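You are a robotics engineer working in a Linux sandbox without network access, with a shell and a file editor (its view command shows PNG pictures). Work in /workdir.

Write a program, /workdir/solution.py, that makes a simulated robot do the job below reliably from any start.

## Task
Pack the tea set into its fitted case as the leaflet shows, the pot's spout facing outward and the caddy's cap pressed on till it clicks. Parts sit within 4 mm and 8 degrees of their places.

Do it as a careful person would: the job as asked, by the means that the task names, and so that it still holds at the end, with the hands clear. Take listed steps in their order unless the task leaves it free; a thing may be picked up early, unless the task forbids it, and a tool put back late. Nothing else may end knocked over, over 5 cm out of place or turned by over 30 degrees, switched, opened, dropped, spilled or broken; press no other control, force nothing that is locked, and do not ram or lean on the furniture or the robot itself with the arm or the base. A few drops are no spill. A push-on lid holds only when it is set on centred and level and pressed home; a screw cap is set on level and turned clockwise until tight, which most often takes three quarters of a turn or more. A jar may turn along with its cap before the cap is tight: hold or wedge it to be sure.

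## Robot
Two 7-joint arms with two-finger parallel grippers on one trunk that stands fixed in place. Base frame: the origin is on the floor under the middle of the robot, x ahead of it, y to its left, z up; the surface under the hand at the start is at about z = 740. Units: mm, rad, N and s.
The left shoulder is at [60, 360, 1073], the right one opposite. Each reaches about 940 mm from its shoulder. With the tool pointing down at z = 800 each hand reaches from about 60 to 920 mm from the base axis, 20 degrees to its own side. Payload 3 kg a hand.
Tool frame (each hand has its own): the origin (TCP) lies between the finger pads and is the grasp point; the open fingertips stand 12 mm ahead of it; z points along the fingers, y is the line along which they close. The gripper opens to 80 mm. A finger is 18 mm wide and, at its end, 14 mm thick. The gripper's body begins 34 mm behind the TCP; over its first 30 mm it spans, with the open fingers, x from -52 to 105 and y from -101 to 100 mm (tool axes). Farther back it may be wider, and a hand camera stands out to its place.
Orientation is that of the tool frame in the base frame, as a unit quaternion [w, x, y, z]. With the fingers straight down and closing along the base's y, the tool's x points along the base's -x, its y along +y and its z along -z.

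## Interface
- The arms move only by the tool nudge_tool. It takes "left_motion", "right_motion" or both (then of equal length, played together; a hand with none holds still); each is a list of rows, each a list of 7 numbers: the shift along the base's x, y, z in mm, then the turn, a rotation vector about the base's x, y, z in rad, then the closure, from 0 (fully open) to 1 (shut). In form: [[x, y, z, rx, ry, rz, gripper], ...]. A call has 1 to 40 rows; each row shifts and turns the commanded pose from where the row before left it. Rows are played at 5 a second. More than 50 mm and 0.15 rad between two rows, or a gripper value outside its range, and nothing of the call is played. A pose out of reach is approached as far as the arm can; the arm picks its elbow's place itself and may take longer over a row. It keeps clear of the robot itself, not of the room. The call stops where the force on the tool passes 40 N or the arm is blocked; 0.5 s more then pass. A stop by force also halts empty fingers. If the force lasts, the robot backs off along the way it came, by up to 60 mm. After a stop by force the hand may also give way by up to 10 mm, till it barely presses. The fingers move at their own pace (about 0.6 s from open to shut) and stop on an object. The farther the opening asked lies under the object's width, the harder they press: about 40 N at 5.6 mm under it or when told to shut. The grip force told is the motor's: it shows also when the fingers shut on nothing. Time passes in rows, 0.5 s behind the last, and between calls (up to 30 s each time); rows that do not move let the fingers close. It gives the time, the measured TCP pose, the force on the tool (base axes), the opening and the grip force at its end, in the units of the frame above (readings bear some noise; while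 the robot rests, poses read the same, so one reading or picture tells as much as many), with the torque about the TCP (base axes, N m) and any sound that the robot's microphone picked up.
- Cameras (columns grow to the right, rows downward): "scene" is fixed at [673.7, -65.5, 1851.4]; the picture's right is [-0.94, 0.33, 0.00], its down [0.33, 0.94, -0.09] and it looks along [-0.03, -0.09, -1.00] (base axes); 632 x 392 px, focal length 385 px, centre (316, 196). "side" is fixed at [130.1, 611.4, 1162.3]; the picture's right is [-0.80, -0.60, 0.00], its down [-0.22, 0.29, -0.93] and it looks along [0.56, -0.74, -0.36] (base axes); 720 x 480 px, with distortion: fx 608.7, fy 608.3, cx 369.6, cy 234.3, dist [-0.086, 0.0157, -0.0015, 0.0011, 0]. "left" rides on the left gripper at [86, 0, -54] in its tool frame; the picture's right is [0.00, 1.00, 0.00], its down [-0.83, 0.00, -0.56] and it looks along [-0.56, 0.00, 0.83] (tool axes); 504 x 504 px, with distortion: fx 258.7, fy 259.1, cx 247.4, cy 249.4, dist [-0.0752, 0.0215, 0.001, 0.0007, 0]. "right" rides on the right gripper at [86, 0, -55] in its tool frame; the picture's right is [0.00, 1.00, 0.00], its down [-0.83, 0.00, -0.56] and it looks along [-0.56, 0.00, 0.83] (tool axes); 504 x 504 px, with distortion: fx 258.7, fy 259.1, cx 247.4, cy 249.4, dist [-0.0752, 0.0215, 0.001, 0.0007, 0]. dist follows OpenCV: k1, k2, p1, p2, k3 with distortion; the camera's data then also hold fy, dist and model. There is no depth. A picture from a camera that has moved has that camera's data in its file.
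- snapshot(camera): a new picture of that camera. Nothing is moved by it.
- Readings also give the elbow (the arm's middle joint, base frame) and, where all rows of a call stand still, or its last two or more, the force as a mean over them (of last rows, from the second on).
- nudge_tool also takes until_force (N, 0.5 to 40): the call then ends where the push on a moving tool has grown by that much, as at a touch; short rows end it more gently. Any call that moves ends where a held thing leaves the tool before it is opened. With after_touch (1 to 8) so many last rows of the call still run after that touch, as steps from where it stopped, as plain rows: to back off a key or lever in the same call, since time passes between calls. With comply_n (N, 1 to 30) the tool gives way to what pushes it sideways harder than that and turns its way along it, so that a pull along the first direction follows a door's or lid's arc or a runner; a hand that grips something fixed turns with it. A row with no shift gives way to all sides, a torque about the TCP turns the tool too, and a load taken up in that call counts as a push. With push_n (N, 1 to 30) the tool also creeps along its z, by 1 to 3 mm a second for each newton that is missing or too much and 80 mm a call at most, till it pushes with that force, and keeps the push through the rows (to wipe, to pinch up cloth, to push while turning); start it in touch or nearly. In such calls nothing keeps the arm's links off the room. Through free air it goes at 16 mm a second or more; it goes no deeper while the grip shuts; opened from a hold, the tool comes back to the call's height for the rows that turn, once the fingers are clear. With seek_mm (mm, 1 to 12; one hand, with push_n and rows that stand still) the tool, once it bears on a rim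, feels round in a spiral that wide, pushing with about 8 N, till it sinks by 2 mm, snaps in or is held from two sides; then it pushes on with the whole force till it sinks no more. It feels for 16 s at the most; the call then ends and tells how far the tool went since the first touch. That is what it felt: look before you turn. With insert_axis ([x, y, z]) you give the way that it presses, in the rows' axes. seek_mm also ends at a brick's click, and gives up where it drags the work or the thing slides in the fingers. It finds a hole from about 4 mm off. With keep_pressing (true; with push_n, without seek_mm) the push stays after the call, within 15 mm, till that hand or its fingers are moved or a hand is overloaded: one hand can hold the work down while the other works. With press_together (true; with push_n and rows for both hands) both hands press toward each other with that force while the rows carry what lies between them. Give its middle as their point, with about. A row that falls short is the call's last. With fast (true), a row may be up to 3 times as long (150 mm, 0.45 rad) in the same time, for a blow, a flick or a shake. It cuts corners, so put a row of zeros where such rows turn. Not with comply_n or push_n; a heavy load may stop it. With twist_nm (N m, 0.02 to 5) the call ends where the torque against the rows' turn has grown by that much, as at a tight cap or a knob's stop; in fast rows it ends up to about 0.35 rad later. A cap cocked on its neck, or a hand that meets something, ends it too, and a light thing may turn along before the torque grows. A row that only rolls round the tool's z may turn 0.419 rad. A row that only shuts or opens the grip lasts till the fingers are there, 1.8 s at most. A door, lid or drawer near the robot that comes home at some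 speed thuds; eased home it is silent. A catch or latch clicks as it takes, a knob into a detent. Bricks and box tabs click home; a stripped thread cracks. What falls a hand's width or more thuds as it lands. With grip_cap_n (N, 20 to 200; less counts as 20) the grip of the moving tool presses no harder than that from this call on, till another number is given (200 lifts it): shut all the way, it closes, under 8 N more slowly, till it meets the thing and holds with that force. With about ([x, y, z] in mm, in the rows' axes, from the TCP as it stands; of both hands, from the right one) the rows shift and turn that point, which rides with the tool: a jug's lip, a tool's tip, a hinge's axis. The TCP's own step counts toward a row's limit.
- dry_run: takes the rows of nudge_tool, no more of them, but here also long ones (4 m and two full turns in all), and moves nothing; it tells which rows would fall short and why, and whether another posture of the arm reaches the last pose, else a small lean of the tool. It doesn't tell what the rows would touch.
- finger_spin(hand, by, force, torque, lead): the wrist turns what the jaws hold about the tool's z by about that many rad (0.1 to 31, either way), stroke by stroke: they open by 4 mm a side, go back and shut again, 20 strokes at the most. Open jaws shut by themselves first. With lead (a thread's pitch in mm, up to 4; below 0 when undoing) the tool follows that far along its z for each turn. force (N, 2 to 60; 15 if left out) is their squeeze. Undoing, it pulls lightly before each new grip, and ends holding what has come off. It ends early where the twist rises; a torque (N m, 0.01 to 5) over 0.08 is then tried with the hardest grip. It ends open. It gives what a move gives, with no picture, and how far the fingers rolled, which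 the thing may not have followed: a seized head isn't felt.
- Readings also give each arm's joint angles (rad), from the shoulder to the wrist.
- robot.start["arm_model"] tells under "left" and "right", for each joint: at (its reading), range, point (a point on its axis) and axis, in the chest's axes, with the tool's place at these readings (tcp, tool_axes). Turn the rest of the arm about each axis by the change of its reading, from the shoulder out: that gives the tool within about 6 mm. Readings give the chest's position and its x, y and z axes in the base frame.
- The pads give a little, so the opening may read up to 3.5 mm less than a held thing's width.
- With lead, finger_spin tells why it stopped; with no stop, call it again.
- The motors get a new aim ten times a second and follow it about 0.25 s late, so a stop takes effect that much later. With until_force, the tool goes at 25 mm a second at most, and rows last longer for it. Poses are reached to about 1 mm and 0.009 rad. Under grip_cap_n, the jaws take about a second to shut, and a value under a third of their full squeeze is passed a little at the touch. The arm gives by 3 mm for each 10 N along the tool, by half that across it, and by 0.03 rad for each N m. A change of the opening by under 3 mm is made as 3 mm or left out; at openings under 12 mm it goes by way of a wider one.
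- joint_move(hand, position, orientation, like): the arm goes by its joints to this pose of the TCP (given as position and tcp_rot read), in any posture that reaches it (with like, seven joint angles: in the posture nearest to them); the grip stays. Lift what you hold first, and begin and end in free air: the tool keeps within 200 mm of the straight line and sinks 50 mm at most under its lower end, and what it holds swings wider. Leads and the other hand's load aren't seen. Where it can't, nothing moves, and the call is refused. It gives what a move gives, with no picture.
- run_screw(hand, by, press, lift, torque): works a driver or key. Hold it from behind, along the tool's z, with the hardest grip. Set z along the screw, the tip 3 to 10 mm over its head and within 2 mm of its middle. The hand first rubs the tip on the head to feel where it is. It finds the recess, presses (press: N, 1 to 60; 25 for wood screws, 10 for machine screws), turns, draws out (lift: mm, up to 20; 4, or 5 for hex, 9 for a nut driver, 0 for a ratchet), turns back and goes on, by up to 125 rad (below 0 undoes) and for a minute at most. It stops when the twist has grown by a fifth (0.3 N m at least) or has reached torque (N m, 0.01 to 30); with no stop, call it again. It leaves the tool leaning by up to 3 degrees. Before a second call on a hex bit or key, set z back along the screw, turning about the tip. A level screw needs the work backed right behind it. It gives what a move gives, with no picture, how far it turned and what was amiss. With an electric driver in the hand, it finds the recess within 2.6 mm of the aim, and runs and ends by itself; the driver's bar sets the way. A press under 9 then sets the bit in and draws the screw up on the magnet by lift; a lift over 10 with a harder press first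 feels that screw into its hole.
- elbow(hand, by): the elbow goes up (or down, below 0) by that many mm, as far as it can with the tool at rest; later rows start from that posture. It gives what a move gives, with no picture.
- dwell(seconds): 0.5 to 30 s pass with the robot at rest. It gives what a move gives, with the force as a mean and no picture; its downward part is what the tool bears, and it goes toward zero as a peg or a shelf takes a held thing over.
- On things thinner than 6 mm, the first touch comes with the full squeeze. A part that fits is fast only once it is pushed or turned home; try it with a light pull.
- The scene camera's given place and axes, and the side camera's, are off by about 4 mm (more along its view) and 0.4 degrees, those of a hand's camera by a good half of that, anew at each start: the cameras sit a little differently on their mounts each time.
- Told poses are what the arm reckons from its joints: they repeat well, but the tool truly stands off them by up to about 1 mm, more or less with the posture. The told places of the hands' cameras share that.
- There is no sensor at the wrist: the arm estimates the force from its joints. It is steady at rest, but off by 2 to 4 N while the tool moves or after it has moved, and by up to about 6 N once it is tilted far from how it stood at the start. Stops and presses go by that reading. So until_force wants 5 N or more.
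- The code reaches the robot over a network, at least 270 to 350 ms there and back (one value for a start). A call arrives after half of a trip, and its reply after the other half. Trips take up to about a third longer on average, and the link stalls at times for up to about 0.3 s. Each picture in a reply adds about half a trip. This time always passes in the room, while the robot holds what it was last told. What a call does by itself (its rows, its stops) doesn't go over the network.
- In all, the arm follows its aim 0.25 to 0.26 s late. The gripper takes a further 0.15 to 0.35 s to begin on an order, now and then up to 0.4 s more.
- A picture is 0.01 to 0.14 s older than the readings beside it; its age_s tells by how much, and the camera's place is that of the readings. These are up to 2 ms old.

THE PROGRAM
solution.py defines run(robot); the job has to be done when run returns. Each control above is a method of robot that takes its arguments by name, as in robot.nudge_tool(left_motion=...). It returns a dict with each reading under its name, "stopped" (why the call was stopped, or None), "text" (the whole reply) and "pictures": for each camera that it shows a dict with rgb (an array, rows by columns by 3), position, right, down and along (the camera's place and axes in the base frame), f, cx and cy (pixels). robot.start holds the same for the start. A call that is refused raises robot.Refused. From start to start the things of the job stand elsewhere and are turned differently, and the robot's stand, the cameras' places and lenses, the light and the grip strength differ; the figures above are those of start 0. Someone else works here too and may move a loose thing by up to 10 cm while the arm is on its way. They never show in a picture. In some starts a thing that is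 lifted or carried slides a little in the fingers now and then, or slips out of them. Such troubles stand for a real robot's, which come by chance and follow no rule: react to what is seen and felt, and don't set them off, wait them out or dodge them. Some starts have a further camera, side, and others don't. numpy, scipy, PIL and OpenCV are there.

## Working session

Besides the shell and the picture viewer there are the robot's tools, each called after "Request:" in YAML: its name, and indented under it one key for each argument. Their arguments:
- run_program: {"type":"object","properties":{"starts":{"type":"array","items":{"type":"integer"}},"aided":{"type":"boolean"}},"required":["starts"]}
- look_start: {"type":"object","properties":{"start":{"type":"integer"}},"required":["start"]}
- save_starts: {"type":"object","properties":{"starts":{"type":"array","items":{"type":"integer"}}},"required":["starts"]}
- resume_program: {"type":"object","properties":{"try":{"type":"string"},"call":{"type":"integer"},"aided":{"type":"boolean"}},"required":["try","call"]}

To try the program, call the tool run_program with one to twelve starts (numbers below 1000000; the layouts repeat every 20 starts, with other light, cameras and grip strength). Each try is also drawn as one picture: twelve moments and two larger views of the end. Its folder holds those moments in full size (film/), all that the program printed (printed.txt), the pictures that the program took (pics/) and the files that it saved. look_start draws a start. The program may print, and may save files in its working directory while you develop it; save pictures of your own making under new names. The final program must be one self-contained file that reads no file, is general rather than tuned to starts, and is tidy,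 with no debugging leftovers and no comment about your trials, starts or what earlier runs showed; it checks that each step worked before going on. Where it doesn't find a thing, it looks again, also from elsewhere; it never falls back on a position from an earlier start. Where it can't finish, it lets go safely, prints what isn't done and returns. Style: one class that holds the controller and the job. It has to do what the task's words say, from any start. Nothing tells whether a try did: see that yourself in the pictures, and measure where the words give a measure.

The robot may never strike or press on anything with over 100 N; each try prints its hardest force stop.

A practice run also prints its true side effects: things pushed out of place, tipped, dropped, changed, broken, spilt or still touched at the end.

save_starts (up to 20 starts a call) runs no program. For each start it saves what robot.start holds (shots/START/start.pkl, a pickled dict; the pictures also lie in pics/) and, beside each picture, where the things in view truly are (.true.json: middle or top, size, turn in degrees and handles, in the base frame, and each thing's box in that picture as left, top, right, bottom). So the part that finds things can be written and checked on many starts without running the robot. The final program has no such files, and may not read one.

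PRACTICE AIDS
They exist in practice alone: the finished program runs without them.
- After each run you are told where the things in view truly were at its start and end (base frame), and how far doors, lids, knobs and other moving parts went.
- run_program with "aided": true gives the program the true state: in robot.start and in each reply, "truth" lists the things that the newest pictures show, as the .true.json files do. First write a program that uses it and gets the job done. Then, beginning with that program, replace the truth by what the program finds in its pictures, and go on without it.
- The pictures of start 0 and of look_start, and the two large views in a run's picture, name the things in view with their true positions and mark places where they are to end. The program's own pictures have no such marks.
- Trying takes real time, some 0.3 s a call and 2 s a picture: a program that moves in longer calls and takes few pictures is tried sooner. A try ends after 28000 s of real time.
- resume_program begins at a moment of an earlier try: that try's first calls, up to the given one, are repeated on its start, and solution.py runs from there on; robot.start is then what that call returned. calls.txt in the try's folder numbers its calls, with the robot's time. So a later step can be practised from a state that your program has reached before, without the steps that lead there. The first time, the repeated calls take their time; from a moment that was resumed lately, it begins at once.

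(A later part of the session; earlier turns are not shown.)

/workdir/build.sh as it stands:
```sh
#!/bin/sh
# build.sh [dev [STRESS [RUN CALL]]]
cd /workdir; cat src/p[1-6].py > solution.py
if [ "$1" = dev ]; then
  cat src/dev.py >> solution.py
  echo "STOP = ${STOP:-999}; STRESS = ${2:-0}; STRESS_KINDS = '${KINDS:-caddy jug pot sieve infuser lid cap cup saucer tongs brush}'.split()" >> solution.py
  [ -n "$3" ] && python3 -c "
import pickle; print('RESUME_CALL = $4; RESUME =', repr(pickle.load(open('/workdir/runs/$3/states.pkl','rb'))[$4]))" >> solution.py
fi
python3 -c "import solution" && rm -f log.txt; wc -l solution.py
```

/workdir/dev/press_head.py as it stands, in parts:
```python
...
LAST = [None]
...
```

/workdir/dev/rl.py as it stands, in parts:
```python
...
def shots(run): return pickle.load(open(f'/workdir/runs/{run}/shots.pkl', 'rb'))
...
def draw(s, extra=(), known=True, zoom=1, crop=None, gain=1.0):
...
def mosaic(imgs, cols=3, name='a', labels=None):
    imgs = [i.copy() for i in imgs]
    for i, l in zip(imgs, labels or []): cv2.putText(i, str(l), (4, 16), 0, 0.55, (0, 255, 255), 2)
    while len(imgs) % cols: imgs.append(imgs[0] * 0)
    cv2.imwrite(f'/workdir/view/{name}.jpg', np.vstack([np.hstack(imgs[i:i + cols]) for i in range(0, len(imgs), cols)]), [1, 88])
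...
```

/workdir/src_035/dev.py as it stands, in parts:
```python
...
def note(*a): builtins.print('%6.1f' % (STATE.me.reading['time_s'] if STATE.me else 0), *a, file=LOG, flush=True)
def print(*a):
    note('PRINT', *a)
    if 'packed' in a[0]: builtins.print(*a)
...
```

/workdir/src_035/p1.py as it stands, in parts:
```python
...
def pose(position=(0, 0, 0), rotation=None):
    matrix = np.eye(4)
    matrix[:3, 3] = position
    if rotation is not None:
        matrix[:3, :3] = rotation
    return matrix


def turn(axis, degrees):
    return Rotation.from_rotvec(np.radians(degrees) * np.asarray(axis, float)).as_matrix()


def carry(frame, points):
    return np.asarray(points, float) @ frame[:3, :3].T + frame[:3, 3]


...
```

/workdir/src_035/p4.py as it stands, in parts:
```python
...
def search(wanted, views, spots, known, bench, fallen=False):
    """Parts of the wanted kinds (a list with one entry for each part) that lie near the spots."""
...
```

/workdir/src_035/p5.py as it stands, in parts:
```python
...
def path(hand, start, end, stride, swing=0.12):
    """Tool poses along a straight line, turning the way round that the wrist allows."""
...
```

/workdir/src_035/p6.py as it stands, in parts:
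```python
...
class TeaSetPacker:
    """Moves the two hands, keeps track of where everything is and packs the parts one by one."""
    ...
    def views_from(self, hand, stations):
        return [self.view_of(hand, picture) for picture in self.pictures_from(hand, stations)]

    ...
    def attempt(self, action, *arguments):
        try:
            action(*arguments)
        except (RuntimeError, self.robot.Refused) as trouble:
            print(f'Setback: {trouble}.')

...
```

Request:
resume_program:
  try: "035_start102"
  call: 269
  aided: true

```text
start 102: the program ran to its end; ended at 798 s after 65 calls; force stops 0; side effects: ts cap is still touched; picture: runs/037_start102/film.png
truly, at the start (base frame, mm): small clay pot middle [660.0, 245.0, 775.0], turned -82.0 degrees; steel infuser middle [709.0, 369.0, 768.0], turned -139.0 degrees; clay pot lid middle [578.0, 200.0, 761.0], turned -90.0 degrees; pale green serving jug middle [683.0, -223.0, 778.0], turned 92.0 degrees; bamboo sieve middle [585.0, -375.0, 760.0], turned -90.0 degrees; blue tea caddy middle [671.0, -412.0, 779.0], turned -108.0 degrees; pale green tasting cup middle [575.0, 290.0, 767.0], turned -90.0 degrees; pale green tasting cup middle [583.0, 393.0, 767.0], turned 119.0 degrees; pale green tasting cup middle [580.0, -205.0, 767.0], turned -90.0 degrees; pale green tasting cup middle [585.0, -290.0, 767.0], turned -90.0 degrees; square bamboo saucer middle [495.0, 205.0, 753.0], turned -96.0 degrees; square bamboo saucer middle [490.0, 290.0, 753.0], turned -92.0 degrees; square bamboo saucer middle [378.0, 400.0, 744.0], turned 3.0 degrees; square bamboo saucer middle [495.0, -205.0, 753.0], turned -84.0 degrees; bamboo tongs middle [371.0, -355.0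, 747.0], turned -79.0 degrees; bamboo pot brush middle [472.0, -330.0, 756.0], turned -90.0 degrees
truly, at the end (base frame, mm): small clay pot middle [625.0, 74.0, 785.0], turned -90.0 degrees; steel infuser middle [625.0, 74.0, 800.0], turned -145.0 degrees; clay pot lid middle [626.0, 74.0, 824.0], turned -92.0 degrees; pale green serving jug middle [625.0, -28.0, 788.0], turned -86.0 degrees; bamboo sieve middle [625.0, -28.0, 815.0], turned -111.0 degrees; blue tea caddy middle [625.0, -101.0, 789.0], turned -107.0 degrees; pale green tasting cup middle [575.0, 290.0, 767.0], turned -90.0 degrees; pale green tasting cup middle [583.0, 393.0, 767.0], turned 119.0 degrees; pale green tasting cup middle [580.0, -205.0, 767.0], turned -90.0 degrees; pale green tasting cup middle [585.0, -290.0, 767.0], turned -90.0 degrees; square bamboo saucer middle [495.0, 205.0, 753.0], turned -96.0 degrees; square bamboo saucer middle [490.0, 290.0, 753.0], turned -92.0 degrees; square bamboo saucer middle [378.0, 400.0, 744.0], turned 3.0 degrees; square bamboo saucer middle [495.0, -205.0, 753.0], turned -84.0 degrees; bamboo tongs middle [371.0, -355.0, 747.0], turned -79.0 degrees; bamboo pot brush middle [472.0, -330.0, 756.0], turned -90.0 degrees
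```

```bash
cd /workdir; cut -c1-220 $(ls -d runs/*_start102 | tail -1)/log.txt
```

```text
start 505.5 -1.1 43.8 43.7 S (625, -28, 815, 0, -111) J (625, -28, 788, 0, -86)
set open 507.7 -0.9 56.0 0.0 S (625, -28, 815, 0, -111) J (625, -28, 788, 0, -86)
    open 519.0 -0.8 56.0 0.0 S (625, -28, 815, 0, -111) J (625, -28, 788, 0, -86)
    open 530.3 -0.9 56.0 0.1 S (625, -28, 815, 0, -111) J (625, -28, 788, 0, -86)
    open 541.6 -0.8 56.0 0.0 S (625, -28, 815, 0, -111) J (625, -28, 788, 0, -86)
set 20N 544.5 -0.8 44.2 16.2 S (625, -28, 815, 0, -111) J (625, -28, 788, 0, -86)
    20N 555.9 -0.8 44.2 16.4 S (625, -28, 815, 0, -111) J (625, -28, 788, 0, -86)
    20N 567.3 -0.9 44.2 16.8 S (625, -28, 815, 0, -111) J (625, -28, 788, 0, -86)
    20N 578.6 -0.9 44.2 17.1 S (625, -28, 815, 0, -111) J (625, -28, 788, 0, -86)
set open 580.8 -0.9 56.3 0.0 S (625, -28, 815, 0, -111) J (625, -28, 788, 0, -86)
    open 592.2 -0.9 56.3 0.0 S (625, -28, 815, 0, -111) J (625, -28, 788, 0, -86)
    open 603.6 -1.0 56.3 0.1 S (625, -28, 815, 0, -111) J (625, -28, 788, 0, -86)
    open 615.0 -1.0 56.3 0.0 S (625, -28, 815, 0, -111) J (625, -28, 788, 0, -86)
set 40N 617.5 -1.0 43.8 43.8 S (625, -28, 815, 0, -111) J (625, -28, 788, 0, -86)
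    40N 628.8 -1.0 43.8 43.9 S (625, -28, 815, 0, -111) J (625, -28, 788, 0, -86)
    40N 640.1 -1.0 43.8 43.7 S (625, -28, 815, 0, -111) J (625, -28, 788, 0, -86)
    40N 651.5 -1.1 43.8 43.7 S (625, -28, 815, 0, -111) J (625, -28, 788, 0, -86)
set open 653.6 -1.1 55.7 0.1 S (625, -28, 815, 0, -111) J (625, -28, 788, 0, -86)
    open 665.0 -1.1 55.7 0.1 S (625, -28, 815, 0, -111) J (625, -28, 788, 0, -86)
    open 676.2 -1.1 55.7 0.0 S (625, -28, 815, 0, -111) J (625, -28, 788, 0, -86)
    open 687.6 -1.1 55.7 0.1 S (625, -28, 815, 0, -111) J (625, -28, 788, 0, -86)
set 20N 690.2 -1.1 44.2 17.2 S (625, -28, 815, 0, -111) J (625, -28, 788, 0, -86)
    20N 701.6 -1.1 44.2 16.6 S (625, -28, 815, 0, -111) J (625, -28, 788, 0, -86)
    20N 713.0 -1.1 44.2 17.0 S (625, -28, 815, 0, -111) J (625, -28, 788, 0, -86)
    20N 724.4 -1.1 44.2 16.6 S (625, -28, 815, 0, -111) J (625, -28, 788, 0, -86)
set open 726.5 -1.1 56.3 0.1 S (625, -28, 815, 0, -111) J (625, -28, 788, 0, -86)
    open 737.8 -1.1 56.3 0.1 S (625, -28, 815, 0, -111) J (625, -28, 788, 0, -86)
    open 749.2 -1.0 56.3 0.1 S (625, -28, 815, 0, -111) J (625, -28, 788, 0, -86)
    open 760.5 -1.1 56.3 0.1 S (625, -28, 815, 0, -111) J (625, -28, 788, 0, -86)
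set 40N 763.0 -1.1 43.8 44.0 S (625, -28, 815, 0, -111) J (625, -28, 788, 0, -86)
    40N 774.4 -1.1 43.8 43.9 S (625, -28, 815, 0, -111) J (625, -28, 788, 0, -86)
    40N 785.7 -1.1 43.8 44.1 S (625, -28, 815, 0, -111) J (625, -28, 788, 0, -86)
    40N 797.0 -1.1 43.8 43.8 S (625, -28, 815, 0, -111) J (625, -28, 788, 0, -86)
```

```bash
cd /workdir; cat > exp.py <<'EOF'
import numpy as np
def rows(*dz, g=1): return [[0, 0, d, 0, 0, 0, g] if np.isscalar(d) else [*d, 0, 0, 0, g] for d in dz]
LOG = open('log.txt', 'w'); LAST = [None]
def show(robot, tag, r, always=False):
    s = robot.snapshot(camera='right')
    T = {t['name'].split()[-1]: (*[int(x) for x in t['centre']], t['tilt'], int(t['yaw'])) for t in s['truth']}
    now = T.get('sieve'), T.get('jug')
    changed = now != LAST[0]; LAST[0] = now
    if changed or always: print(tag, r['time_s'], r['right_wrist_force'], 'S', now[0], 'J', now[1], file=LOG, flush=True)
    return not T.get('sieve') or T['sieve'][2] != 815
def run(robot):
    r = robot.start
    show(robot, 'start', r)
    for method in PLAN:
        for k in range(16):
            if method == 'A':
                f0 = np.array(r['right_wrist_force']); n = 0; total = np.zeros(3)
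                while r['right_wrist_force'][2] < 20 and n < 20:
                    a = 0.15 * (np.array(r['right_wrist_force']) - f0); n += 1; a[2] = -1; total += a
                    r = robot.nudge_tool(right_motion=rows(a))
                r = robot.nudge_tool(right_motion=rows(-total / 2, -total / 2, 0, 0))
            elif method == 'B':
                r = robot.nudge_tool(right_motion=rows(*[-2] * 7, 0, 7, 7, 0, 0))
            elif method == 'D':
                r = robot.nudge_tool(right_motion=rows(*[-2] * 6, 0, 0))
                if k == 0: print(r['right_wrist_force'], file=LOG)
                robot.dwell(seconds=6)
                r = robot.nudge_tool(right_motion=rows(6, 6, 0, 0))
            if show(robot, '%s %d' % (method, k), r, k == 15): return
EOF
(cat exp.py; echo "PLAN = 'BBDA'") > solution.py
```

```text
(no output)
```

Request:
resume_program:
  try: "035_start102"
  call: 269
  aided: true

```text
start 102: the program ran to its end; ended at 1052 s after 357 calls; force stops 0; side effects: ts cap is still touched; picture: runs/038_start102/film.png
truly, at the start (base frame, mm): small clay pot middle [660.0, 245.0, 775.0], turned -82.0 degrees; steel infuser middle [709.0, 369.0, 768.0], turned -139.0 degrees; clay pot lid middle [578.0, 200.0, 761.0], turned -90.0 degrees; pale green serving jug middle [683.0, -223.0, 778.0], turned 92.0 degrees; bamboo sieve middle [585.0, -375.0, 760.0], turned -90.0 degrees; blue tea caddy middle [671.0, -412.0, 779.0], turned -108.0 degrees; pale green tasting cup middle [575.0, 290.0, 767.0], turned -90.0 degrees; pale green tasting cup middle [583.0, 393.0, 767.0], turned 119.0 degrees; pale green tasting cup middle [580.0, -205.0, 767.0], turned -90.0 degrees; pale green tasting cup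 middle [585.0, -290.0, 767.0], turned -90.0 degrees; square bamboo saucer middle [495.0, 205.0, 753.0], turned -96.0 degrees; square bamboo saucer middle [490.0, 290.0, 753.0], turned -92.0 degrees; square bamboo saucer middle [378.0, 400.0, 744.0], turned 3.0 degrees; square bamboo saucer middle [495.0, -205.0, 753.0], turned -84.0 degrees; bamboo tongs middle [371.0, -355.0, 747.0], turned -79.0 degrees; bamboo pot brush middle [472.0, -330.0, 756.0], turned -90.0 degrees
truly, at the end (base frame, mm): small clay pot middle [627.0, 73.0, 785.0], turned -90.0 degrees; steel infuser middle [627.0, 73.0, 800.0], turned -146.0 degrees; clay pot lid middle [627.0, 73.0, 824.0], turned -93.0 degrees; pale green serving jug middle [627.0, -29.0, 788.0], turned -87.0 degrees; bamboo sieve middle [627.0, -29.0, 815.0], turned -96.0 degrees; blue tea caddy middle [625.0, -102.0, 790.0], turned -106.0 degrees; pale green tasting cup middle [576.0, 290.0, 767.0], turned -90.0 degrees; pale green tasting cup middle [584.0, 393.0, 767.0], turned 119.0 degrees; pale green tasting cup middle [581.0, -205.0, 767.0], turned -90.0 degrees; pale green tasting cup middle [586.0, -290.0, 767.0], turned -90.0 degrees; square bamboo saucer middle [496.0, 205.0, 753.0], turned -96.0 degrees; square bamboo saucer middle [491.0, 290.0, 753.0], turned -92.0 degrees; square bamboo saucer middle [378.0, 400.0, 744.0], turned 3.0 degrees; square bamboo saucer middle [496.0, -205.0, 753.0], turned -84.0 degrees; bamboo tongs middle [371.0, -355.0, 747.0], turned -79.0 degrees; bamboo pot brush middle [473.0, -330.0, 756.0], turned -90.0 degrees
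```

```bash
cd /workdir; cut -c1-220 $(ls -d runs/*_start102 | tail -1)/log.txt | head -50
```

```text
start 505.5 [0.6, 2.5, -1.1] S (625, -28, 815, 0, -111) J (625, -28, 788, 0, -86)
B 9 543.2 [2.7, 1.3, -2.7] S (625, -29, 815, 0, -111) J (625, -28, 788, 0, -87)
B 12 554.4 [3.2, 2.8, -1.9] S (625, -28, 815, 0, -90) J (624, -29, 788, 0, -88)
B 15 565.8 [2.4, 2.0, -0.9] S (625, -28, 815, 0, -90) J (624, -29, 788, 0, -88)
B 0 569.5 [3.3, 3.2, -1.4] S (625, -27, 815, 0, -88) J (625, -28, 788, 0, -91)
B 1 573.2 [2.1, 2.4, -2.9] S (626, -29, 815, 0, -96) J (626, -29, 788, 0, -87)
B 15 626.0 [3.7, 5.8, -1.6] S (626, -29, 815, 0, -96) J (626, -29, 788, 0, -87)
[-3.0, 1.1, 22.3]
D 13 786.8 [2.1, 5.1, -1.3] S (626, -29, 815, 0, -96) J (627, -29, 788, 0, -87)
D 14 798.3 [3.4, 5.8, -1.8] S (626, -29, 815, 0, -96) J (626, -29, 788, 0, -87)
D 15 810.0 [3.3, 5.9, -2.6] S (626, -29, 815, 0, -96) J (626, -29, 788, 0, -87)
A 12 1008.7 [0.7, 0.8, -0.3] S (626, -29, 815, 0, -96) J (627, -29, 788, 0, -87)
A 13 1022.4 [1.7, 0.5, 0.2] S (627, -29, 815, 0, -96) J (627, -29, 788, 0, -87)
A 15 1051.1 [-0.1, 2.3, 0.6] S (627, -29, 815, 0, -96) J (627, -29, 788, 0, -87)
```

```bash
cd /workdir; cat src/p3.py | sed -n 1,200p
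```

```text
# ---------------------------------------------------------------- the hand

FINGERTIP = 12.0
FULL_GAP = 80.0


def hand_boxes(narrow, wide):
    """Boxes (low and high corner, tool frame) round the hand with its fingers anywhere between two gaps."""
    boxes = [[(-21, -103, -70), (21, 103, -34)], [(-24, -105, -112), (24, 105, -70)],
             [(-53, -15, -84), (-21, 15, -43)], [(70, -15, -84), (108, 15, -45)], [(21, -7, -100), (70, 7, -66)],
             [(-50, -100, -155), (70, 100, -112)], [(-55, -55, -270), (55, 55, -155)]]
    for half, inner, outer, back, front in [(9, 0, 14, -3, FINGERTIP), (9.5, 0, 18, -9, -3),
                                            (10.5, 8, 22, -15, -9), (10.5, 10, 26, -34, -15)]:
        boxes += [[(-half, narrow / 2 + inner, back), (half, wide / 2 + outer, front)],
                  [(-half, -wide / 2 - outer, back), (half, -narrow / 2 - inner, front)]]
    return np.array(boxes, float)


def box_corners(boxes):
    return np.asarray(boxes)[..., list(product((0, 1), repeat=3)), range(3)].reshape(-1, 3)


# ---------------------------------------------------------------- pictures

def make_view(picture, tool, camera, gap, foam):
    """A hand camera's picture with its edge strengths and the pixels that the hand leaves free."""
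    rgb = picture['rgb'].astype(np.float32)
    smooth = cv2.GaussianBlur(rgb, (0, 0), 0.7)
    light = cv2.GaussianBlur(rgb.mean(2), (0, 0), 4) + 25
    channels = smooth @ np.array([[0.33, 0.9, 0.4], [0.33, -0.9, 0.4], [0.33, 0, -0.8]], np.float32)
    gx, gy = (cv2.Scharr(channels, -1, *order) / (32 * light[..., None]) for order in ((1, 0), (0, 1)))
    view = Record(rgb=smooth, tensor=np.dstack([(gx * gx).sum(2), (gx * gy).sum(2), (gy * gy).sum(2)]),
                  tool=tool, camera=camera, foam=np.float32(foam),
                  focal=np.array([picture['f'], picture.get('fy', picture['f'])]),
                  centre=np.array([picture['cx'], picture['cy']]), dist=np.array(picture.get('dist', np.zeros(5))))
    view.free = np.zeros(rgb.shape[:2], np.uint8)
    view.free[4:-4, 4:-4] = 1
    boxes = hand_boxes(gap, gap)
    for box in [boxes[0], *boxes[7:]]:
        corners = box_corners(box)
        points = np.vstack([corners, subdivide(corners[[0, 1, 4, 5]], corners[[2, 3, 6, 7]], 20.0)[0]])
        cv2.fillConvexPoly(view.free, cv2.convexHull(project(view, carry(tool, points)).astype(np.int32)), 0)
    view.free = cv2.erode(view.free, np.ones((7, 7), np.uint8))
    return view


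def camera_pose(picture):
    axes = np.array([picture[key] for key in ('right', 'down', 'along')], float).T
    return pose(picture['position'], Rotation.from_matrix(axes).as_matrix())


def project(view, points):
    local = (points - view.camera[:3, 3]) @ view.camera[:3, :3]
    depth = np.maximum(local[..., 2], 1e-3)
    x, y = np.clip(local[..., 0] / depth, -3, 3), np.clip(local[..., 1] / depth, -3, 3)
    k1, k2, p1, p2, _ = view.dist
    r2 = x * x + y * y
    scale = 1 + r2 * (k1 + k2 * r2)
    return np.stack([x * scale + 2 * p1 * x * y + p2 * (r2 + 2 * x * x),
                     y * scale + p1 * (r2 + 2 * y * y) + 2 * p2 * x * y], -1) * view.focal + view.centre


def sample(image, pixels):
    pixels = pixels.astype(np.float32)
    return cv2.remap(image, pixels[..., 0], pixels[..., 1], cv2.INTER_LINEAR)


def contrast(tensor, normals):
    """Strength of the picture's edges across the given normals, less that along them."""
    nx, ny = normals[..., 0], normals[..., 1]
    across = tensor[..., 0] * nx * nx + 2 * tensor[..., 1] * nx * ny + tensor[..., 2] * ny * ny
    return np.sqrt(np.maximum(across - 3 * (tensor[..., 0] + tensor[..., 2] - across), 0))


def sureness(strengths):
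    return strengths ** 2 / (strengths ** 2 + 0.018 ** 2)


def match_edges(view, points, tangents, reach):
    """For model edge points: the offset of the picture's edge (px), its strength and px per mm."""
    pixels = project(view, points)
    along = unit(project(view, points + 0.5 * tangents) - pixels)
    normals = along[:, ::-1] * [-1, 1]
    steps = np.arange(-np.ceil(2 * reach) - 1, np.ceil(2 * reach) + 1.1, 1.0)
    lines = pixels[:, None] + steps[:, None] * normals[:, None]
    tensor = sum(sample(view.tensor, lines + side * along[:, None]) for side in (-1.2, 0, 1.2)) / 3
    profile = contrast(tensor, normals[:, None])
    before, middle, after = profile[:, :-2], profile[:, 1:-1], profile[:, 2:]
    peak = (middle > before) & (middle >= after)
    offsets = steps[1:-1] + np.where(peak, 0.5 * (after - before) / np.maximum(2 * middle - before - after, 1e-9), 0)
    best = np.argmax(peak * np.sqrt(middle) * np.exp(-0.5 * (offsets / reach) ** 2), 1)
    rows = np.arange(len(points))
    slopes = 10 * np.sum((project(view, points + 0.1 * np.eye(3)[:, None]) - pixels) * normals, 2).T
    return offsets[rows, best], (peak * middle)[rows, best], slopes


def look_up(image, pixels):
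    pixels = np.rint(pixels).astype(int)
    return image[np.clip(pixels[..., 1], 0, image.shape[0] - 1), np.clip(pixels[..., 0], 0, image.shape[1] - 1)]


def in_sight(view, points, blockers):
    """Which points show in the view past the hand and the blockers, a list of (shape, frame)."""
    eye = view.camera[:3, 3]
    shown = look_up(view.free, project(view, points)) > 0
    rays = unit(points - eye)
    for shape, frame in blockers:
        local_eye, local = carry(inverse(frame), eye), carry(inverse(frame), points)
        if shape is CASE:
            below = np.flatnonzero(shown & (local[:, 2] < -0.5))
            crossing = local_eye + (local[below] - local_eye) * (local_eye[2] / (local_eye[2] - local[below, 2:]))
            inside = depth_in(CASE_OUTLINE, local[below]) > 0
            shown[below] = np.where(inside, depth_in_pockets(crossing) > 1, depth_in(CASE_OUTLINE, crossing) < -1)
        else:
            near = np.linalg.norm(np.cross(carry(frame, shape.middle) - eye, rays), axis=1) < shape.radius
            near = np.flatnonzero(shown & near)
            if len(near):
                shown[near] = ~hidden(shape, local_eye, local[near])
    return shown


def edges_in_sight(view, shape, frame, blockers):
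    """Numbers and weights of the shape's edge samples that show in the view."""
    if np.linalg.norm(project(view, carry(frame, shape.middle)) - view.centre) > 330 + 2 * shape.radius:
        return np.zeros(0, int), np.zeros(0)
    numbers, weights = outline(shape, carry(inverse(frame), view.camera[:3, 3]))
    shown = in_sight(view, carry(frame, shape.points[numbers]), blockers)
    return numbers[shown], weights[shown]


def edge_equations(view, shape, frame, numbers, weights, reach):
    """Rows (px per twist of the frame), offsets (px) and weights of the edge samples' matches."""
    points = carry(frame, shape.points[numbers])
    offsets, strengths, slopes = match_edges(view, points, shape.tangents[numbers] @ frame[:3, :3].T, reach)
    trust = sureness(strengths) / (1 + (2 * offsets / max(reach, 1.5)) ** 2)
    return np.c_[slopes, np.cross(points - frame[:3, 3], slopes)], offsets, weights * trust / 4


def fit(shape, frame, views, spread, reaches, blockers=(), expected=None, axes=np.eye(3)):
    """The shape's pose that matches the views' edges.

    spread is how far (mm, degrees) it may lie from the expected pose along and about the given axes.
    """
    expected = frame if expected is None else expected
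    scaled = np.kron(np.eye(2), axes.T) / np.r_[spread[:3], np.radians(spread[3:])][:, None]
    prior = scaled.T @ scaled
    for step, reach in enumerate(reaches):
        if step % 2 == 0:
            sights = [(view, *edges_in_sight(view, shape, frame, blockers)) for view in views]
        matrix, vector = prior.copy(), prior @ twist_between(frame, expected)
        for view, numbers, weights in sights:
            if len(numbers):
                rows, offsets, trust = edge_equations(view, shape, frame, numbers, weights, reach)
                matrix += rows.T @ (rows * trust[:, None])
                vector += rows.T @ (offsets * trust)
        frame = twisted(frame, np.linalg.solve(matrix, vector))
    return frame


def align_case(case, view):
    """The pose near the given one at which the case matches the view best."""
    best = Record(edges=-1)
    for shift in sorted(product(range(-12, 13, 6), range(-12, 13, 6), (-9, 0, 9)), key=np.linalg.norm):
        frame = fit(CASE, pose(shift) @ case, [view], (8, 8, 8, 0.5, 0.5, 2), (5, 4, 3, 2, 1.5, 1))
        edges = support(CASE, frame, [view]).edges
        if edges > best.edges:
            best = Record(edges=edges, frame=frame)
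        if edges > 0.8:
            break
    return best.frame


def calibrate(views, case, doubt):
    """The case's pose and the error of the camera's mount that make the views agree.

    doubt is how far the case may lie from the given pose. Each view has a small error of its own besides.
    """
    told = [view.camera for view in views]
    prior = 1 / np.r_[doubt, 1e-4, 1e-4, 1, 2.5, 2.5, 4, [0.005] * 3, ([0.4] * 3 + [0.0007] * 3) * len(views)] ** 2
    errors = [inverse(view.camera) @ case @ inverse(align_case(case, view)) @ view.camera for view in views]
    first, state = case, np.concatenate([np.zeros(12)] + [twist_between(pose(), error) for error in errors])
    for reach in (2, 2, 2, 1.5, 1, 1, 1):
        matrix, vector = np.diag(prior), -prior * state
        for k, view in enumerate(views):
            own = slice(12 + 6 * k, 18 + 6 * k)
            view.camera = told[k] @ twisted(pose(), state[6:12] + state[own])
            numbers, weights = edges_in_sight(view, CASE, case, ())
            if len(numbers):
                moves, offsets, trust = edge_equations(view, CASE, case, numbers, weights, reach)
                turns = moves[:, 3:] + np.cross(case[:3, 3] - view.camera[:3, 3], moves[:, :3])
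                rows = np.zeros((len(moves), len(prior)))
                rows[:, :6] = moves
                rows[:, 6:12] = rows[:, own] = -np.c_[moves[:, :3] @ told[k][:3, :3], turns @ told[k][:3, :3]]
                matrix += rows.T @ (rows * trust[:, None])
                vector += rows.T @ (offsets * trust)
        state += np.linalg.solve(matrix, vector)
        case = twisted(first, state[:6])
    return case, twisted(pose(), state[6:12])
```

```bash
cd /workdir; grep -n "def fit_at_goal" -A28 src/p4.py; grep -n "def looking" -A10 src/*.py; cat dev/rl.py | head -40
```

```text
284:def fit_at_goal(kind, goal, views, blockers):
285-    """The support and the pose of a part that sits at a goal, is turned there, or has caught on the rim."""
286-    def fitted(start, spread, odds):
287-        frame = fit(SHAPES[kind], start, views, spread, (5, 4, 3, 2, 1.5, 1.5), blockers)
288-        return support(SHAPES[kind], frame, views, blockers, odds), frame
289-
290-    turned = [each for each in lookalikes(kind, goal)[1:] if tilt_of(each) < 90]
291-    fits = [fitted(goal, (2, 2, 2, 2, 2, 4), 1.0)] + [fitted(each, (2, 2, 2, 2, 2, 4), 0.92) for each in turned]
292-    if max(seen.edges for seen, _ in fits) < 0.72:
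293-        for side, rise in product(np.c_[ring(1, 8), np.zeros(8)], (0, 6, 12)):
294-            tilt = np.degrees(np.arctan2(rise, (SHAPES[kind].corners @ side).max()))
295-            start = goal @ pose(rise * Z + (3 * side if rise == 0 else 0), turn(np.cross(side, Z), tilt))
296-            fits.append(fitted(start, (5, 5, 4, 8, 8, 6), 0.85))
297-    return max(fits, key=lambda each: each[0].score)
298-
299-
300-def overlaps(part, others):
301-    """Whether much of the part's surface touches or enters one of the others."""
302-    shape = SHAPES[part.kind]
303-    points = carry(part.frame, shape.skin[::len(shape.skin) // 60])
304-    for other in others:
305-        if np.linalg.norm(middle_of(other) - middle_of(part)) < shape.radius + SHAPES[other.kind].radius:
306-            gaps = SHAPES[other.kind].tree.query(carry(inverse(other.frame), points), distance_upper_bound=6)[0]
307-            if np.mean(gaps < 6) > 0.25:
308-                return True
309-    return False
310-
311-
312-def without_bench(view, bench):
src/p5.py:46:def looking(camera, tilt, heading, mount):
src/p5.py-47-    """The tool pose that puts its camera at a place, with its view tilted from straight down."""
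src/p5.py-48-    rotation = turn(Z, heading) @ turn(Y, CAMERA_LEAN - tilt) @ DOWN
src/p5.py-49-    return pose(camera - rotation @ mount[:3, 3], rotation)
src/p5.py-50-
src/p5.py-51-
src/p5.py-52-def strain(hand, tool):
src/p5.py-53-    """How awkward a pose is for the arm; infinite where it is out of reach."""
src/p5.py-54-    distance = np.linalg.norm(from_shoulder(hand, carry(tool, -230 * Z)))
src/p5.py-55-    twist, lean = abs(heading_of(hand, tool)[1]), lean_of(tool)
src/p5.py-56-    across, outward = -SIDES[hand] * tool[1, 3], tool[:2, 2] @ unit(from_shoulder(hand, tool[:3, 3]))
import sys, pickle; sys.path.insert(0, '/workdir/dev')
import numpy as np, cv2
src = ''.join(open(f'/workdir/src/p{i}.py').read() for i in range(1, 6))
exec(src)
np.set_printoptions(precision=1, suppress=True, linewidth=200)
def shots(run): return pickle.load(open(f'/workdir/runs/{run}/shots.pkl', 'rb'))
def V(s):
    pic = {**s['pic'], 'rgb': cv2.imdecode(s['pic']['rgb'], 1)}
    v = make_view(pic, s['tool'], s['camera'], s['gap'], s['foam']); v.raw = pic['rgb']; return v
def B(s): return Record(**s['bench'])
def P(s): return [Record(kind=k, frame=f) for k, f in s['parts']]
def pf(f): return '%s t%.1f y%.0f' % (f[:3, 3], tilt_of(f), np.degrees(np.arctan2(f[1, 0], f[0, 0])))
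def draw(s, extra=(), known=True, zoom=1, crop=None, gain=1.0):
    v = V(s); img = cv2.resize(np.clip(v.raw[..., ::-1] * gain, 0, 255).astype(np.uint8), None, fx=zoom, fy=zoom, interpolation=cv2.INTER_CUBIC)
    items = [(SHAPES[k], f, (0, 255, 0)) for k, f in s['parts']] if known else []
    if known and s['load']: items.append((SHAPES[s['load'][0]], s['tool'] @ s['load'][1], (255, 255, 0)))
    items += [(SHAPES[k] if isinstance(k, str) else k, f, (255, 0, 255)) for k, f in extra]
    for sh, f, c in items:
        n, w = edges_in_sight(v, sh, f, ())
        for p in project(v, carry(f, sh.points[n])): cv2.circle(img, tuple(np.rint((p + .5) * zoom - .5).astype(int).tolist()), 0 if zoom < 2 else 1, c, -1)
    if crop is not None:
        c = np.rint(project(v, np.array(crop[0], float)) * zoom).astype(int); h = int(crop[1] * zoom)
        img = cv2.copyMakeBorder(img, h, h, h, h, 0); c = np.clip(c, 0, 504 * zoom).astype(int); img = img[c[1]:c[1] + 2 * h, c[0]:c[0] + 2 * h]
    return img
def mosaic(imgs, cols=3, name='a', labels=None):
    imgs = [i.copy() for i in imgs]
    for i, l in zip(imgs, labels or []): cv2.putText(i, str(l), (4, 16), 0, 0.55, (0, 255, 255), 2)
    while len(imgs) % cols: imgs.append(imgs[0] * 0)
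    cv2.imwrite(f'/workdir/view/{name}.jpg', np.vstack([np.hstack(imgs[i:i + cols]) for i in range(0, len(imgs), cols)]), [1, 88])
def track(S, name):
    last = None
    for i, s in enumerate(S):
        T = [(t['centre'], t['tilt']) for t in s['truth'] or [] if t['name'].endswith(name)]
        if T and T != last: print('  #%d t%.0f call %d' % (i, s['t'], s['call']), T); last = T
```

```bash
cd /workdir; ./build.sh dev; cat >> solution.py <<'EOF'

ORDER = [0, 1, 3, 6]
TeaSetPacker.due = lambda s: next((n for n in ORDER if n not in s.packed), 16)
def lip_views(s):
    lip = carry(s.bench.case, (52, -57, 30))
    for hand in ('right', 'left'):
        for d, h, tilt, heading in [(40, 110, 25, 90), (80, 105, 38, 90), (40, 110, 25, 45), (20, 115, 22, 0), (110, 110, 45, 70)][:5 if hand == 'right' else 0]:
            v = s.views_from(hand, [(lip + turn(Z, heading) @ (-d, 0, h), tilt, heading)])
            note('LIP', (d, h, tilt, heading), [x.n for x in v], [(t['name'][-5:], t['centre'], t['yaw']) for t in STATE.truth if t['name'].endswith(('jug', 'sieve'))])
def my_run(s):
    for k in range(2):
        STEPS[1].frame = pose((52, -28, -28), turn(Z, -90 + STATE.rng.uniform(-12, 12)))
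        for _ in range(10):
            if s.due() == 16: break
            s.inspection_due = False
            s.attempt(s.advance)
        lip_views(s)
        if k == 0: s.loose += [s.packed.pop(1), s.packed.pop(3)]
TeaSetPacker.run = my_run
EOF
python3 -c "import solution"; rm -f log.txt
```

```text
1968 solution.py
```

Request:
run_program:
  starts: [60,61,62,63,64,71]
  aided: true

```text
start 60: the program ran to its end; ended at 577 s after 299 calls; force stops 0; side effects: none; picture: runs/039_start60/film.png
truly, at the start (base frame, mm): small clay pot middle [778.0, 90.0, 775.0], turned 31.0 degrees; steel infuser middle [762.0, 208.0, 768.0], turned -157.0 degrees; clay pot lid middle [678.0, 50.0, 761.0], turned -90.0 degrees; pale green serving jug middle [765.0, -355.0, 778.0], turned -90.0 degrees; bamboo sieve middle [685.0, -525.0, 760.0], turned -90.0 degrees; blue tea caddy middle [770.0, -558.0, 779.0], turned 150.0 degrees; pale green tasting cup middle [675.0, 140.0, 767.0], turned -90.0 degrees; pale green tasting cup middle [685.0, 225.0, 767.0], turned -90.0 degrees; pale green tasting cup middle [680.0, -355.0, 767.0], turned -90.0 degrees; pale green tasting cup middle [685.0, -440.0, 767.0], turned -90.0 degrees; square bamboo saucer middle [595.0, 55.0, 753.0], turned -96.0 degrees; square bamboo saucer middle [590.0, 140.0, 753.0], turned -92.0 degrees; square bamboo saucer middle [568.0, 231.0, 753.0], turned -17.0 degrees; square bamboo saucer middle [595.0, -355.0, 753.0], turned -84.0 degrees; bamboo tongs middle [615.0, -481.0, 756.0], turned -90.0 degrees; bamboo pot brush middle [572.0, -480.0, 756.0], turned -90.0 degrees
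truly, at the end (base frame, mm): small clay pot middle [778.0, 90.0, 775.0], turned 31.0 degrees; steel infuser middle [762.0, 208.0, 768.0], turned -157.0 degrees; clay pot lid middle [678.0, 50.0, 761.0], turned -90.0 degrees; pale green serving jug middle [725.0, -177.0, 788.0], turned -78.0 degrees; bamboo sieve middle [725.0, -177.0, 815.0], turned -86.0 degrees; blue tea caddy middle [725.0, -250.0, 789.0], turned 152.0 degrees; pale green tasting cup middle [675.0, 140.0, 767.0], turned -90.0 degrees; pale green tasting cup middle [685.0, 225.0, 767.0], turned -90.0 degrees; pale green tasting cup middle [680.0, -355.0, 767.0], turned -90.0 degrees; pale green tasting cup middle [685.0, -440.0, 767.0], turned -90.0 degrees; square bamboo saucer middle [595.0, 55.0, 753.0], turned -96.0 degrees; square bamboo saucer middle [590.0, 140.0, 753.0], turned -92.0 degrees; square bamboo saucer middle [568.0, 231.0, 753.0], turned -17.0 degrees; square bamboo saucer middle [595.0, -355.0, 753.0], turned -84.0 degrees; bamboo tongs middle [615.0, -481.0, 756.0], turned -90.0 degrees; bamboo pot brush middle [572.0, -480.0, 756.0], turned -90.0 degrees

start 61: the program ran to its end; ended at 592 s after 304 calls; force stops 0; side effects: none; picture: runs/039_start61/film.png
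truly, at the start (base frame, mm): small clay pot middle [660.0, 295.0, 775.0], turned -82.0 degrees; steel infuser middle [692.0, 448.0, 768.0], turned -95.0 degrees; clay pot lid middle [578.0, 250.0, 761.0], turned -90.0 degrees; pale green serving jug middle [665.0, -155.0, 778.0], turned -90.0 degrees; bamboo sieve middle [580.0, -364.0, 760.0], turned 3.0 degrees; blue tea caddy middle [662.0, -349.0, 779.0], turned 147.0 degrees; pale green tasting cup middle [575.0, 340.0, 767.0], turned -90.0 degrees; pale green tasting cup middle [610.0, 421.0, 767.0], turned -176.0 degrees; pale green tasting cup middle [580.0, -155.0, 767.0], turned -90.0 degrees; pale green tasting cup middle [585.0, -240.0, 767.0], turned -90.0 degrees; square bamboo saucer middle [495.0, 255.0, 753.0], turned -96.0 degrees; square bamboo saucer middle [490.0, 340.0, 753.0], turned -92.0 degrees; square bamboo saucer middle [497.0, 449.0, 753.0], turned -166.0 degrees; square bamboo saucer middle [495.0, -155.0, 753.0], turned -84.0 degrees; bamboo tongs middle [367.0, -333.0, 747.0], turned -107.0 degrees; bamboo pot brush middle [472.0, -280.0, 756.0], turned -90.0 degrees
truly, at the end (base frame, mm): small clay pot middle [660.0, 295.0, 775.0], turned -82.0 degrees; steel infuser middle [692.0, 448.0, 768.0], turned -95.0 degrees; clay pot lid middle [578.0, 250.0, 761.0], turned -90.0 degrees; pale green serving jug middle [624.0, 23.0, 788.0], turned -81.0 degrees; bamboo sieve middle [624.0, 22.0, 815.0], turned 12.0 degrees; blue tea caddy middle [626.0, -50.0, 789.0], turned 153.0 degrees; pale green tasting cup middle [575.0, 340.0, 767.0], turned -90.0 degrees; pale green tasting cup middle [610.0, 421.0, 767.0], turned -176.0 degrees; pale green tasting cup middle [580.0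, -155.0, 767.0], turned -90.0 degrees; pale green tasting cup middle [585.0, -240.0, 767.0], turned -90.0 degrees; square bamboo saucer middle [495.0, 255.0, 753.0], turned -96.0 degrees; square bamboo saucer middle [490.0, 340.0, 753.0], turned -92.0 degrees; square bamboo saucer middle [497.0, 449.0, 753.0], turned -166.0 degrees; square bamboo saucer middle [495.0, -155.0, 753.0], turned -84.0 degrees; bamboo tongs middle [367.0, -333.0, 747.0], turned -107.0 degrees; bamboo pot brush middle [472.0, -280.0, 756.0], turned -90.0 degrees

start 62: the program ran to its end; ended at 587 s after 303 calls; force stops 0; side effects: none; picture: runs/039_start62/film.png
truly, at the start (base frame, mm): small clay pot middle [660.0, 245.0, 775.0], turned -82.0 degrees; steel infuser middle [709.0, 369.0, 768.0], turned -139.0 degrees; clay pot lid middle [578.0, 200.0, 761.0], turned -90.0 degrees; pale green serving jug middle [683.0, -223.0, 778.0], turned 92.0 degrees; bamboo sieve middle [585.0, -375.0, 760.0], turned -90.0 degrees; blue tea caddy middle [671.0, -412.0, 779.0], turned -108.0 degrees; pale green tasting cup middle [575.0, 290.0, 767.0], turned -90.0 degrees; pale green tasting cup middle [583.0, 393.0, 767.0], turned 119.0 degrees; pale green tasting cup middle [580.0, -205.0, 767.0], turned -90.0 degrees; pale green tasting cup middle [585.0, -290.0, 767.0], turned -90.0 degrees; square bamboo saucer middle [495.0, 205.0, 753.0], turned -96.0 degrees; square bamboo saucer middle [490.0, 290.0, 753.0], turned -92.0 degrees; square bamboo saucer middle [378.0, 400.0, 744.0], turned 3.0 degrees; square bamboo saucer middle [495.0, -205.0, 753.0], turned -84.0 degrees; bamboo tongs middle [371.0, -355.0, 747.0], turned -79.0 degrees; bamboo pot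 brush middle [472.0, -330.0, 756.0], turned -90.0 degrees
truly, at the end (base frame, mm): small clay pot middle [660.0, 245.0, 775.0], turned -82.0 degrees; steel infuser middle [709.0, 369.0, 768.0], turned -139.0 degrees; clay pot lid middle [578.0, 200.0, 761.0], turned -90.0 degrees; pale green serving jug middle [625.0, -28.0, 788.0], turned -91.0 degrees; bamboo sieve middle [625.0, -28.0, 815.0], turned -126.0 degrees; blue tea caddy middle [625.0, -101.0, 789.0], turned -106.0 degrees; pale green tasting cup middle [575.0, 290.0, 767.0], turned -90.0 degrees; pale green tasting cup middle [583.0, 393.0, 767.0], turned 119.0 degrees; pale green tasting cup middle [580.0, -205.0, 767.0], turned -90.0 degrees; pale green tasting cup middle [585.0, -290.0, 767.0], turned -90.0 degrees; square bamboo saucer middle [495.0, 205.0, 753.0], turned -96.0 degrees; square bamboo saucer middle [490.0, 290.0, 753.0], turned -92.0 degrees; square bamboo saucer middle [378.0, 400.0, 744.0], turned 3.0 degrees; square bamboo saucer middle [495.0, -205.0, 753.0], turned -84.0 degrees; bamboo tongs middle [371.0, -355.0, 747.0], turned -79.0 degrees; bamboo pot brush middle [472.0, -330.0, 756.0], turned -90.0 degrees

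start 63: the program ran to its end; ended at 594 s after 304 calls; force stops 0; side effects: none; picture: runs/039_start63/film.png
truly, at the start (base frame, mm): small clay pot middle [660.0, 195.0, 775.0], turned -82.0 degrees; steel infuser middle [670.0, 325.0, 768.0], turned -90.0 degrees; clay pot lid middle [578.0, 150.0, 761.0], turned -90.0 degrees; pale green serving jug middle [665.0, -255.0, 778.0], turned -90.0 degrees; bamboo sieve middle [652.0, -446.0, 760.0], turned -92.0 degrees; blue tea caddy middle [468.0, -379.0, 779.0], turned -103.0 degrees; pale green tasting cup middle [575.0, 240.0, 767.0], turned -90.0 degrees; pale green tasting cup middle [612.0, 339.0, 767.0], turned 92.0 degrees; pale green tasting cup middle [580.0, -255.0, 767.0], turned -90.0 degrees; pale green tasting cup middle [585.0, -340.0, 767.0], turned -90.0 degrees; square bamboo saucer middle [495.0, 155.0, 753.0], turned -96.0 degrees; square bamboo saucer middle [490.0, 240.0, 753.0], turned -92.0 degrees; square bamboo saucer middle [341.0, 346.0, 744.0], turned 78.0 degrees; square bamboo saucer middle [495.0, -255.0, 753.0], turned -84.0 degrees; bamboo tongs middle [520.0, -527.0, 747.0], turned -15.0 degrees; bamboo pot brush middle [531.0, -380.0, 756.0], turned -93.0 degrees
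truly, at the end (base frame, mm): small clay pot middle [660.0, 195.0, 775.0], turned -82.0 degrees; steel infuser middle [670.0, 325.0, 768.0], turned -90.0 degrees; clay pot lid middle [578.0, 150.0, 761.0], turned -90.0 degrees; pale green serving jug middle [625.0, -78.0, 788.0], turned -91.0 degrees; bamboo sieve middle [626.0, -78.0, 815.0], turned -38.0 degrees; blue tea caddy middle [625.0, -150.0, 789.0], turned -92.0 degrees; pale green tasting cup middle [575.0, 240.0, 767.0], turned -90.0 degrees; pale green tasting cup middle [612.0, 339.0, 767.0], turned 92.0 degrees; pale green tasting cup middle [580.0, -255.0, 767.0], turned -90.0 degrees; pale green tasting cup middle [585.0, -340.0, 767.0], turned -90.0 degrees; square bamboo saucer middle [495.0, 155.0, 753.0], turned -96.0 degrees; square bamboo saucer middle [490.0, 240.0, 753.0], turned -92.0 degrees; square bamboo saucer middle [341.0, 346.0, 744.0], turned 78.0 degrees; square bamboo saucer middle [495.0, -255.0, 753.0], turned -84.0 degrees; bamboo tongs middle [520.0, -527.0, 747.0], turned -15.0 degrees; bamboo pot brush middle [531.0, -380.0, 756.0], turned -93.0 degrees

start 64: the program ran to its end; ended at 608 s after 308 calls; force stops 0; side effects: none; picture: runs/039_start64/film.png
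truly, at the start (base frame, mm): small clay pot middle [710.0, 145.0, 775.0], turned -82.0 degrees; steel infuser middle [739.0, 292.0, 768.0], turned 103.0 degrees; clay pot lid middle [628.0, 100.0, 761.0], turned -90.0 degrees; pale green serving jug middle [715.0, -305.0, 778.0], turned -90.0 degrees; bamboo sieve middle [635.0, -475.0, 760.0], turned -90.0 degrees; blue tea caddy middle [716.0, -538.0, 775.0], turned -72.0 degrees; pale green tasting cup middle [625.0, 190.0, 767.0], turned -90.0 degrees; pale green tasting cup middle [635.0, 313.0, 767.0], turned 111.0 degrees; pale green tasting cup middle [630.0, -305.0, 767.0], turned -90.0 degrees; pale green tasting cup middle [580.0, -376.0, 767.0], turned 177.0 degrees; square bamboo saucer middle [545.0, 105.0, 753.0], turned -96.0 degrees; square bamboo saucer middle [349.0, 259.0, 744.0], turned 166.0 degrees; square bamboo saucer middle [545.0, 275.0, 753.0], turned -88.0 degrees; square bamboo saucer middle [545.0, -305.0, 753.0], turned -84.0 degrees; bamboo tongs middle [595.0, -602.0, 747.0], turned 142.0 degrees; bamboo pot brush middle [522.0, -430.0, 756.0], turned -90.0 degrees
truly, at the end (base frame, mm): small clay pot middle [710.0, 145.0, 775.0], turned -82.0 degrees; steel infuser middle [739.0, 292.0, 768.0], turned 103.0 degrees; clay pot lid middle [628.0, 100.0, 761.0], turned -90.0 degrees; pale green serving jug middle [675.0, -127.0, 788.0], turned -94.0 degrees; bamboo sieve middle [675.0, -127.0, 815.0], turned -82.0 degrees; blue tea caddy middle [674.0, -201.0, 789.0], turned -71.0 degrees; pale green tasting cup middle [625.0, 190.0, 767.0], turned -90.0 degrees; pale green tasting cup middle [635.0, 313.0, 767.0], turned 111.0 degrees; pale green tasting cup middle [630.0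, -305.0, 767.0], turned -90.0 degrees; pale green tasting cup middle [580.0, -376.0, 767.0], turned 177.0 degrees; square bamboo saucer middle [545.0, 105.0, 753.0], turned -96.0 degrees; square bamboo saucer middle [349.0, 259.0, 744.0], turned 166.0 degrees; square bamboo saucer middle [545.0, 275.0, 753.0], turned -88.0 degrees; square bamboo saucer middle [545.0, -305.0, 753.0], turned -84.0 degrees; bamboo tongs middle [595.0, -602.0, 747.0], turned 142.0 degrees; bamboo pot brush middle [522.0, -430.0, 756.0], turned -90.0 degrees

start 71: the program ran to its end; ended at 575 s after 304 calls; force stops 0; side effects: none; picture: runs/039_start71/film.png
truly, at the start (base frame, mm): small clay pot middle [685.0, 184.0, 775.0], turned 75.0 degrees; steel infuser middle [699.0, 303.0, 768.0], turned 175.0 degrees; clay pot lid middle [578.0, 150.0, 761.0], turned -90.0 degrees; pale green serving jug middle [679.0, -243.0, 778.0], turned -77.0 degrees; bamboo sieve middle [585.0, -425.0, 760.0], turned -90.0 degrees; blue tea caddy middle [670.0, -425.0, 779.0], turned -90.0 degrees; pale green tasting cup middle [575.0, 240.0, 767.0], turned -90.0 degrees; pale green tasting cup middle [613.0, 342.0, 767.0], turned -5.0 degrees; pale green tasting cup middle [580.0, -255.0, 767.0], turned -90.0 degrees; pale green tasting cup middle [585.0, -340.0, 767.0], turned -90.0 degrees; square bamboo saucer middle [495.0, 155.0, 753.0], turned -96.0 degrees; square bamboo saucer middle [490.0, 240.0, 753.0], turned -92.0 degrees; square bamboo saucer middle [521.0, 324.0, 753.0], turned 127.0 degrees; square bamboo saucer middle [495.0, -255.0, 753.0], turned -84.0 degrees; bamboo tongs middle [515.0, -381.0, 756.0], turned -90.0 degrees; bamboo pot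 brush middle [472.0, -380.0, 756.0], turned -90.0 degrees
truly, at the end (base frame, mm): small clay pot middle [685.0, 184.0, 775.0], turned 75.0 degrees; steel infuser middle [699.0, 303.0, 768.0], turned 175.0 degrees; clay pot lid middle [578.0, 150.0, 761.0], turned -90.0 degrees; pale green serving jug middle [625.0, -78.0, 788.0], turned -90.0 degrees; bamboo sieve middle [625.0, -78.0, 815.0], turned -79.0 degrees; blue tea caddy middle [625.0, -151.0, 789.0], turned -84.0 degrees; pale green tasting cup middle [575.0, 240.0, 767.0], turned -90.0 degrees; pale green tasting cup middle [613.0, 342.0, 767.0], turned -5.0 degrees; pale green tasting cup middle [580.0, -255.0, 767.0], turned -90.0 degrees; pale green tasting cup middle [585.0, -340.0, 767.0], turned -90.0 degrees; square bamboo saucer middle [495.0, 155.0, 753.0], turned -96.0 degrees; square bamboo saucer middle [490.0, 240.0, 753.0], turned -92.0 degrees; square bamboo saucer middle [521.0, 324.0, 753.0], turned 127.0 degrees; square bamboo saucer middle [495.0, -255.0, 753.0], turned -84.0 degrees; bamboo tongs middle [515.0, -380.0, 756.0], turned -90.0 degrees; bamboo pot brush middle [472.0, -380.0, 756.0], turned -90.0 degrees
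```

```bash
cd /workdir; grep -hE "plan|Setback" runs/039_start60/log.txt | awk '$1>330' | cut -c1-130; grep -h "Setback" runs/039_*/log.txt | cut -c1-100; cat > dev/lip.py <<'EOF'
from rl import *
import re, glob, os
def sets():
    for d in sorted(glob.glob('/workdir/runs/039_*')):
        S = shots(os.path.basename(d)); cur = []
        for l in open(d + '/log.txt'):
            if 'LIP' in l:
                m = re.search(r'\) \[(\d*)\] (.*)', l); T = eval(m[2])
                cur.append(S[int(m[1])] if m[1] else None)
                if len(cur) == 5:
                    yield d[-2:], [t for t in T if 'jug' in t[0]][0][2], cur; cur = []
if __name__ == '__main__':
    imgs, labels = [], []
    for k, (name, yaw, ss) in enumerate(sets()):
        print(name, yaw, [s is not None for s in ss])
        if k in (1, 2, 8):
            for s in ss:
                imgs.append(draw(s, known=False, zoom=2, crop=(carry(s['bench']['case'], (52, -50, 30)), 70)) if s else np.zeros((280, 280, 3), np.uint8)); labels.append('%s %d' % (name, yaw))
    mosaic(imgs, 5, 'a', labels)
EOF
cd dev; python3 lip.py
```

```text
 353.8 plan 2 sieve right RELAY [ 462.5 -204.4  740. ] c16.1 lean 0 0 tilt 0 0 w54 open 70 head 35 45 call 201
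 388.2 plan 2 sieve right RELAY [ 462.5 -204.4  740. ] c16.0 lean 1 0 tilt 1 0 w54 open 70 head 51 45 call 204
 441.9 plan 2 jug right direct c1.4 lean 0 0 tilt 0 0 w51 open 67 head 95 101 call 222
 451.6 plan 2 jug right direct c1.4 lean 0 0 tilt 0 0 w51 open 67 head 94 101 call 228
 502.1 plan 3 sieve right direct c2.3 lean 0 0 tilt 0 0 w54 open 70 head 45 56 call 256
 509.8 plan 3 sieve right direct c2.3 lean 0 0 tilt 0 0 w54 open 70 head 46 56 call 260
60 -86.0 [True, True, True, True, True]
60 -78.0 [True, True, True, True, True]
61 -97.0 [True, True, True, True, True]
61 -81.0 [True, True, True, True, True]
62 -99.0 [True, True, True, True, True]
62 -91.0 [True, True, True, True, True]
63 -104.0 [True, True, True, True, True]
63 -91.0 [True, True, True, True, True]
64 -96.0 [True, True, True, True, True]
64 -94.0 [True, True, True, True, True]
71 -100.0 [True, True, True, True, True]
71 -90.0 [True, True, True, True, True]
```

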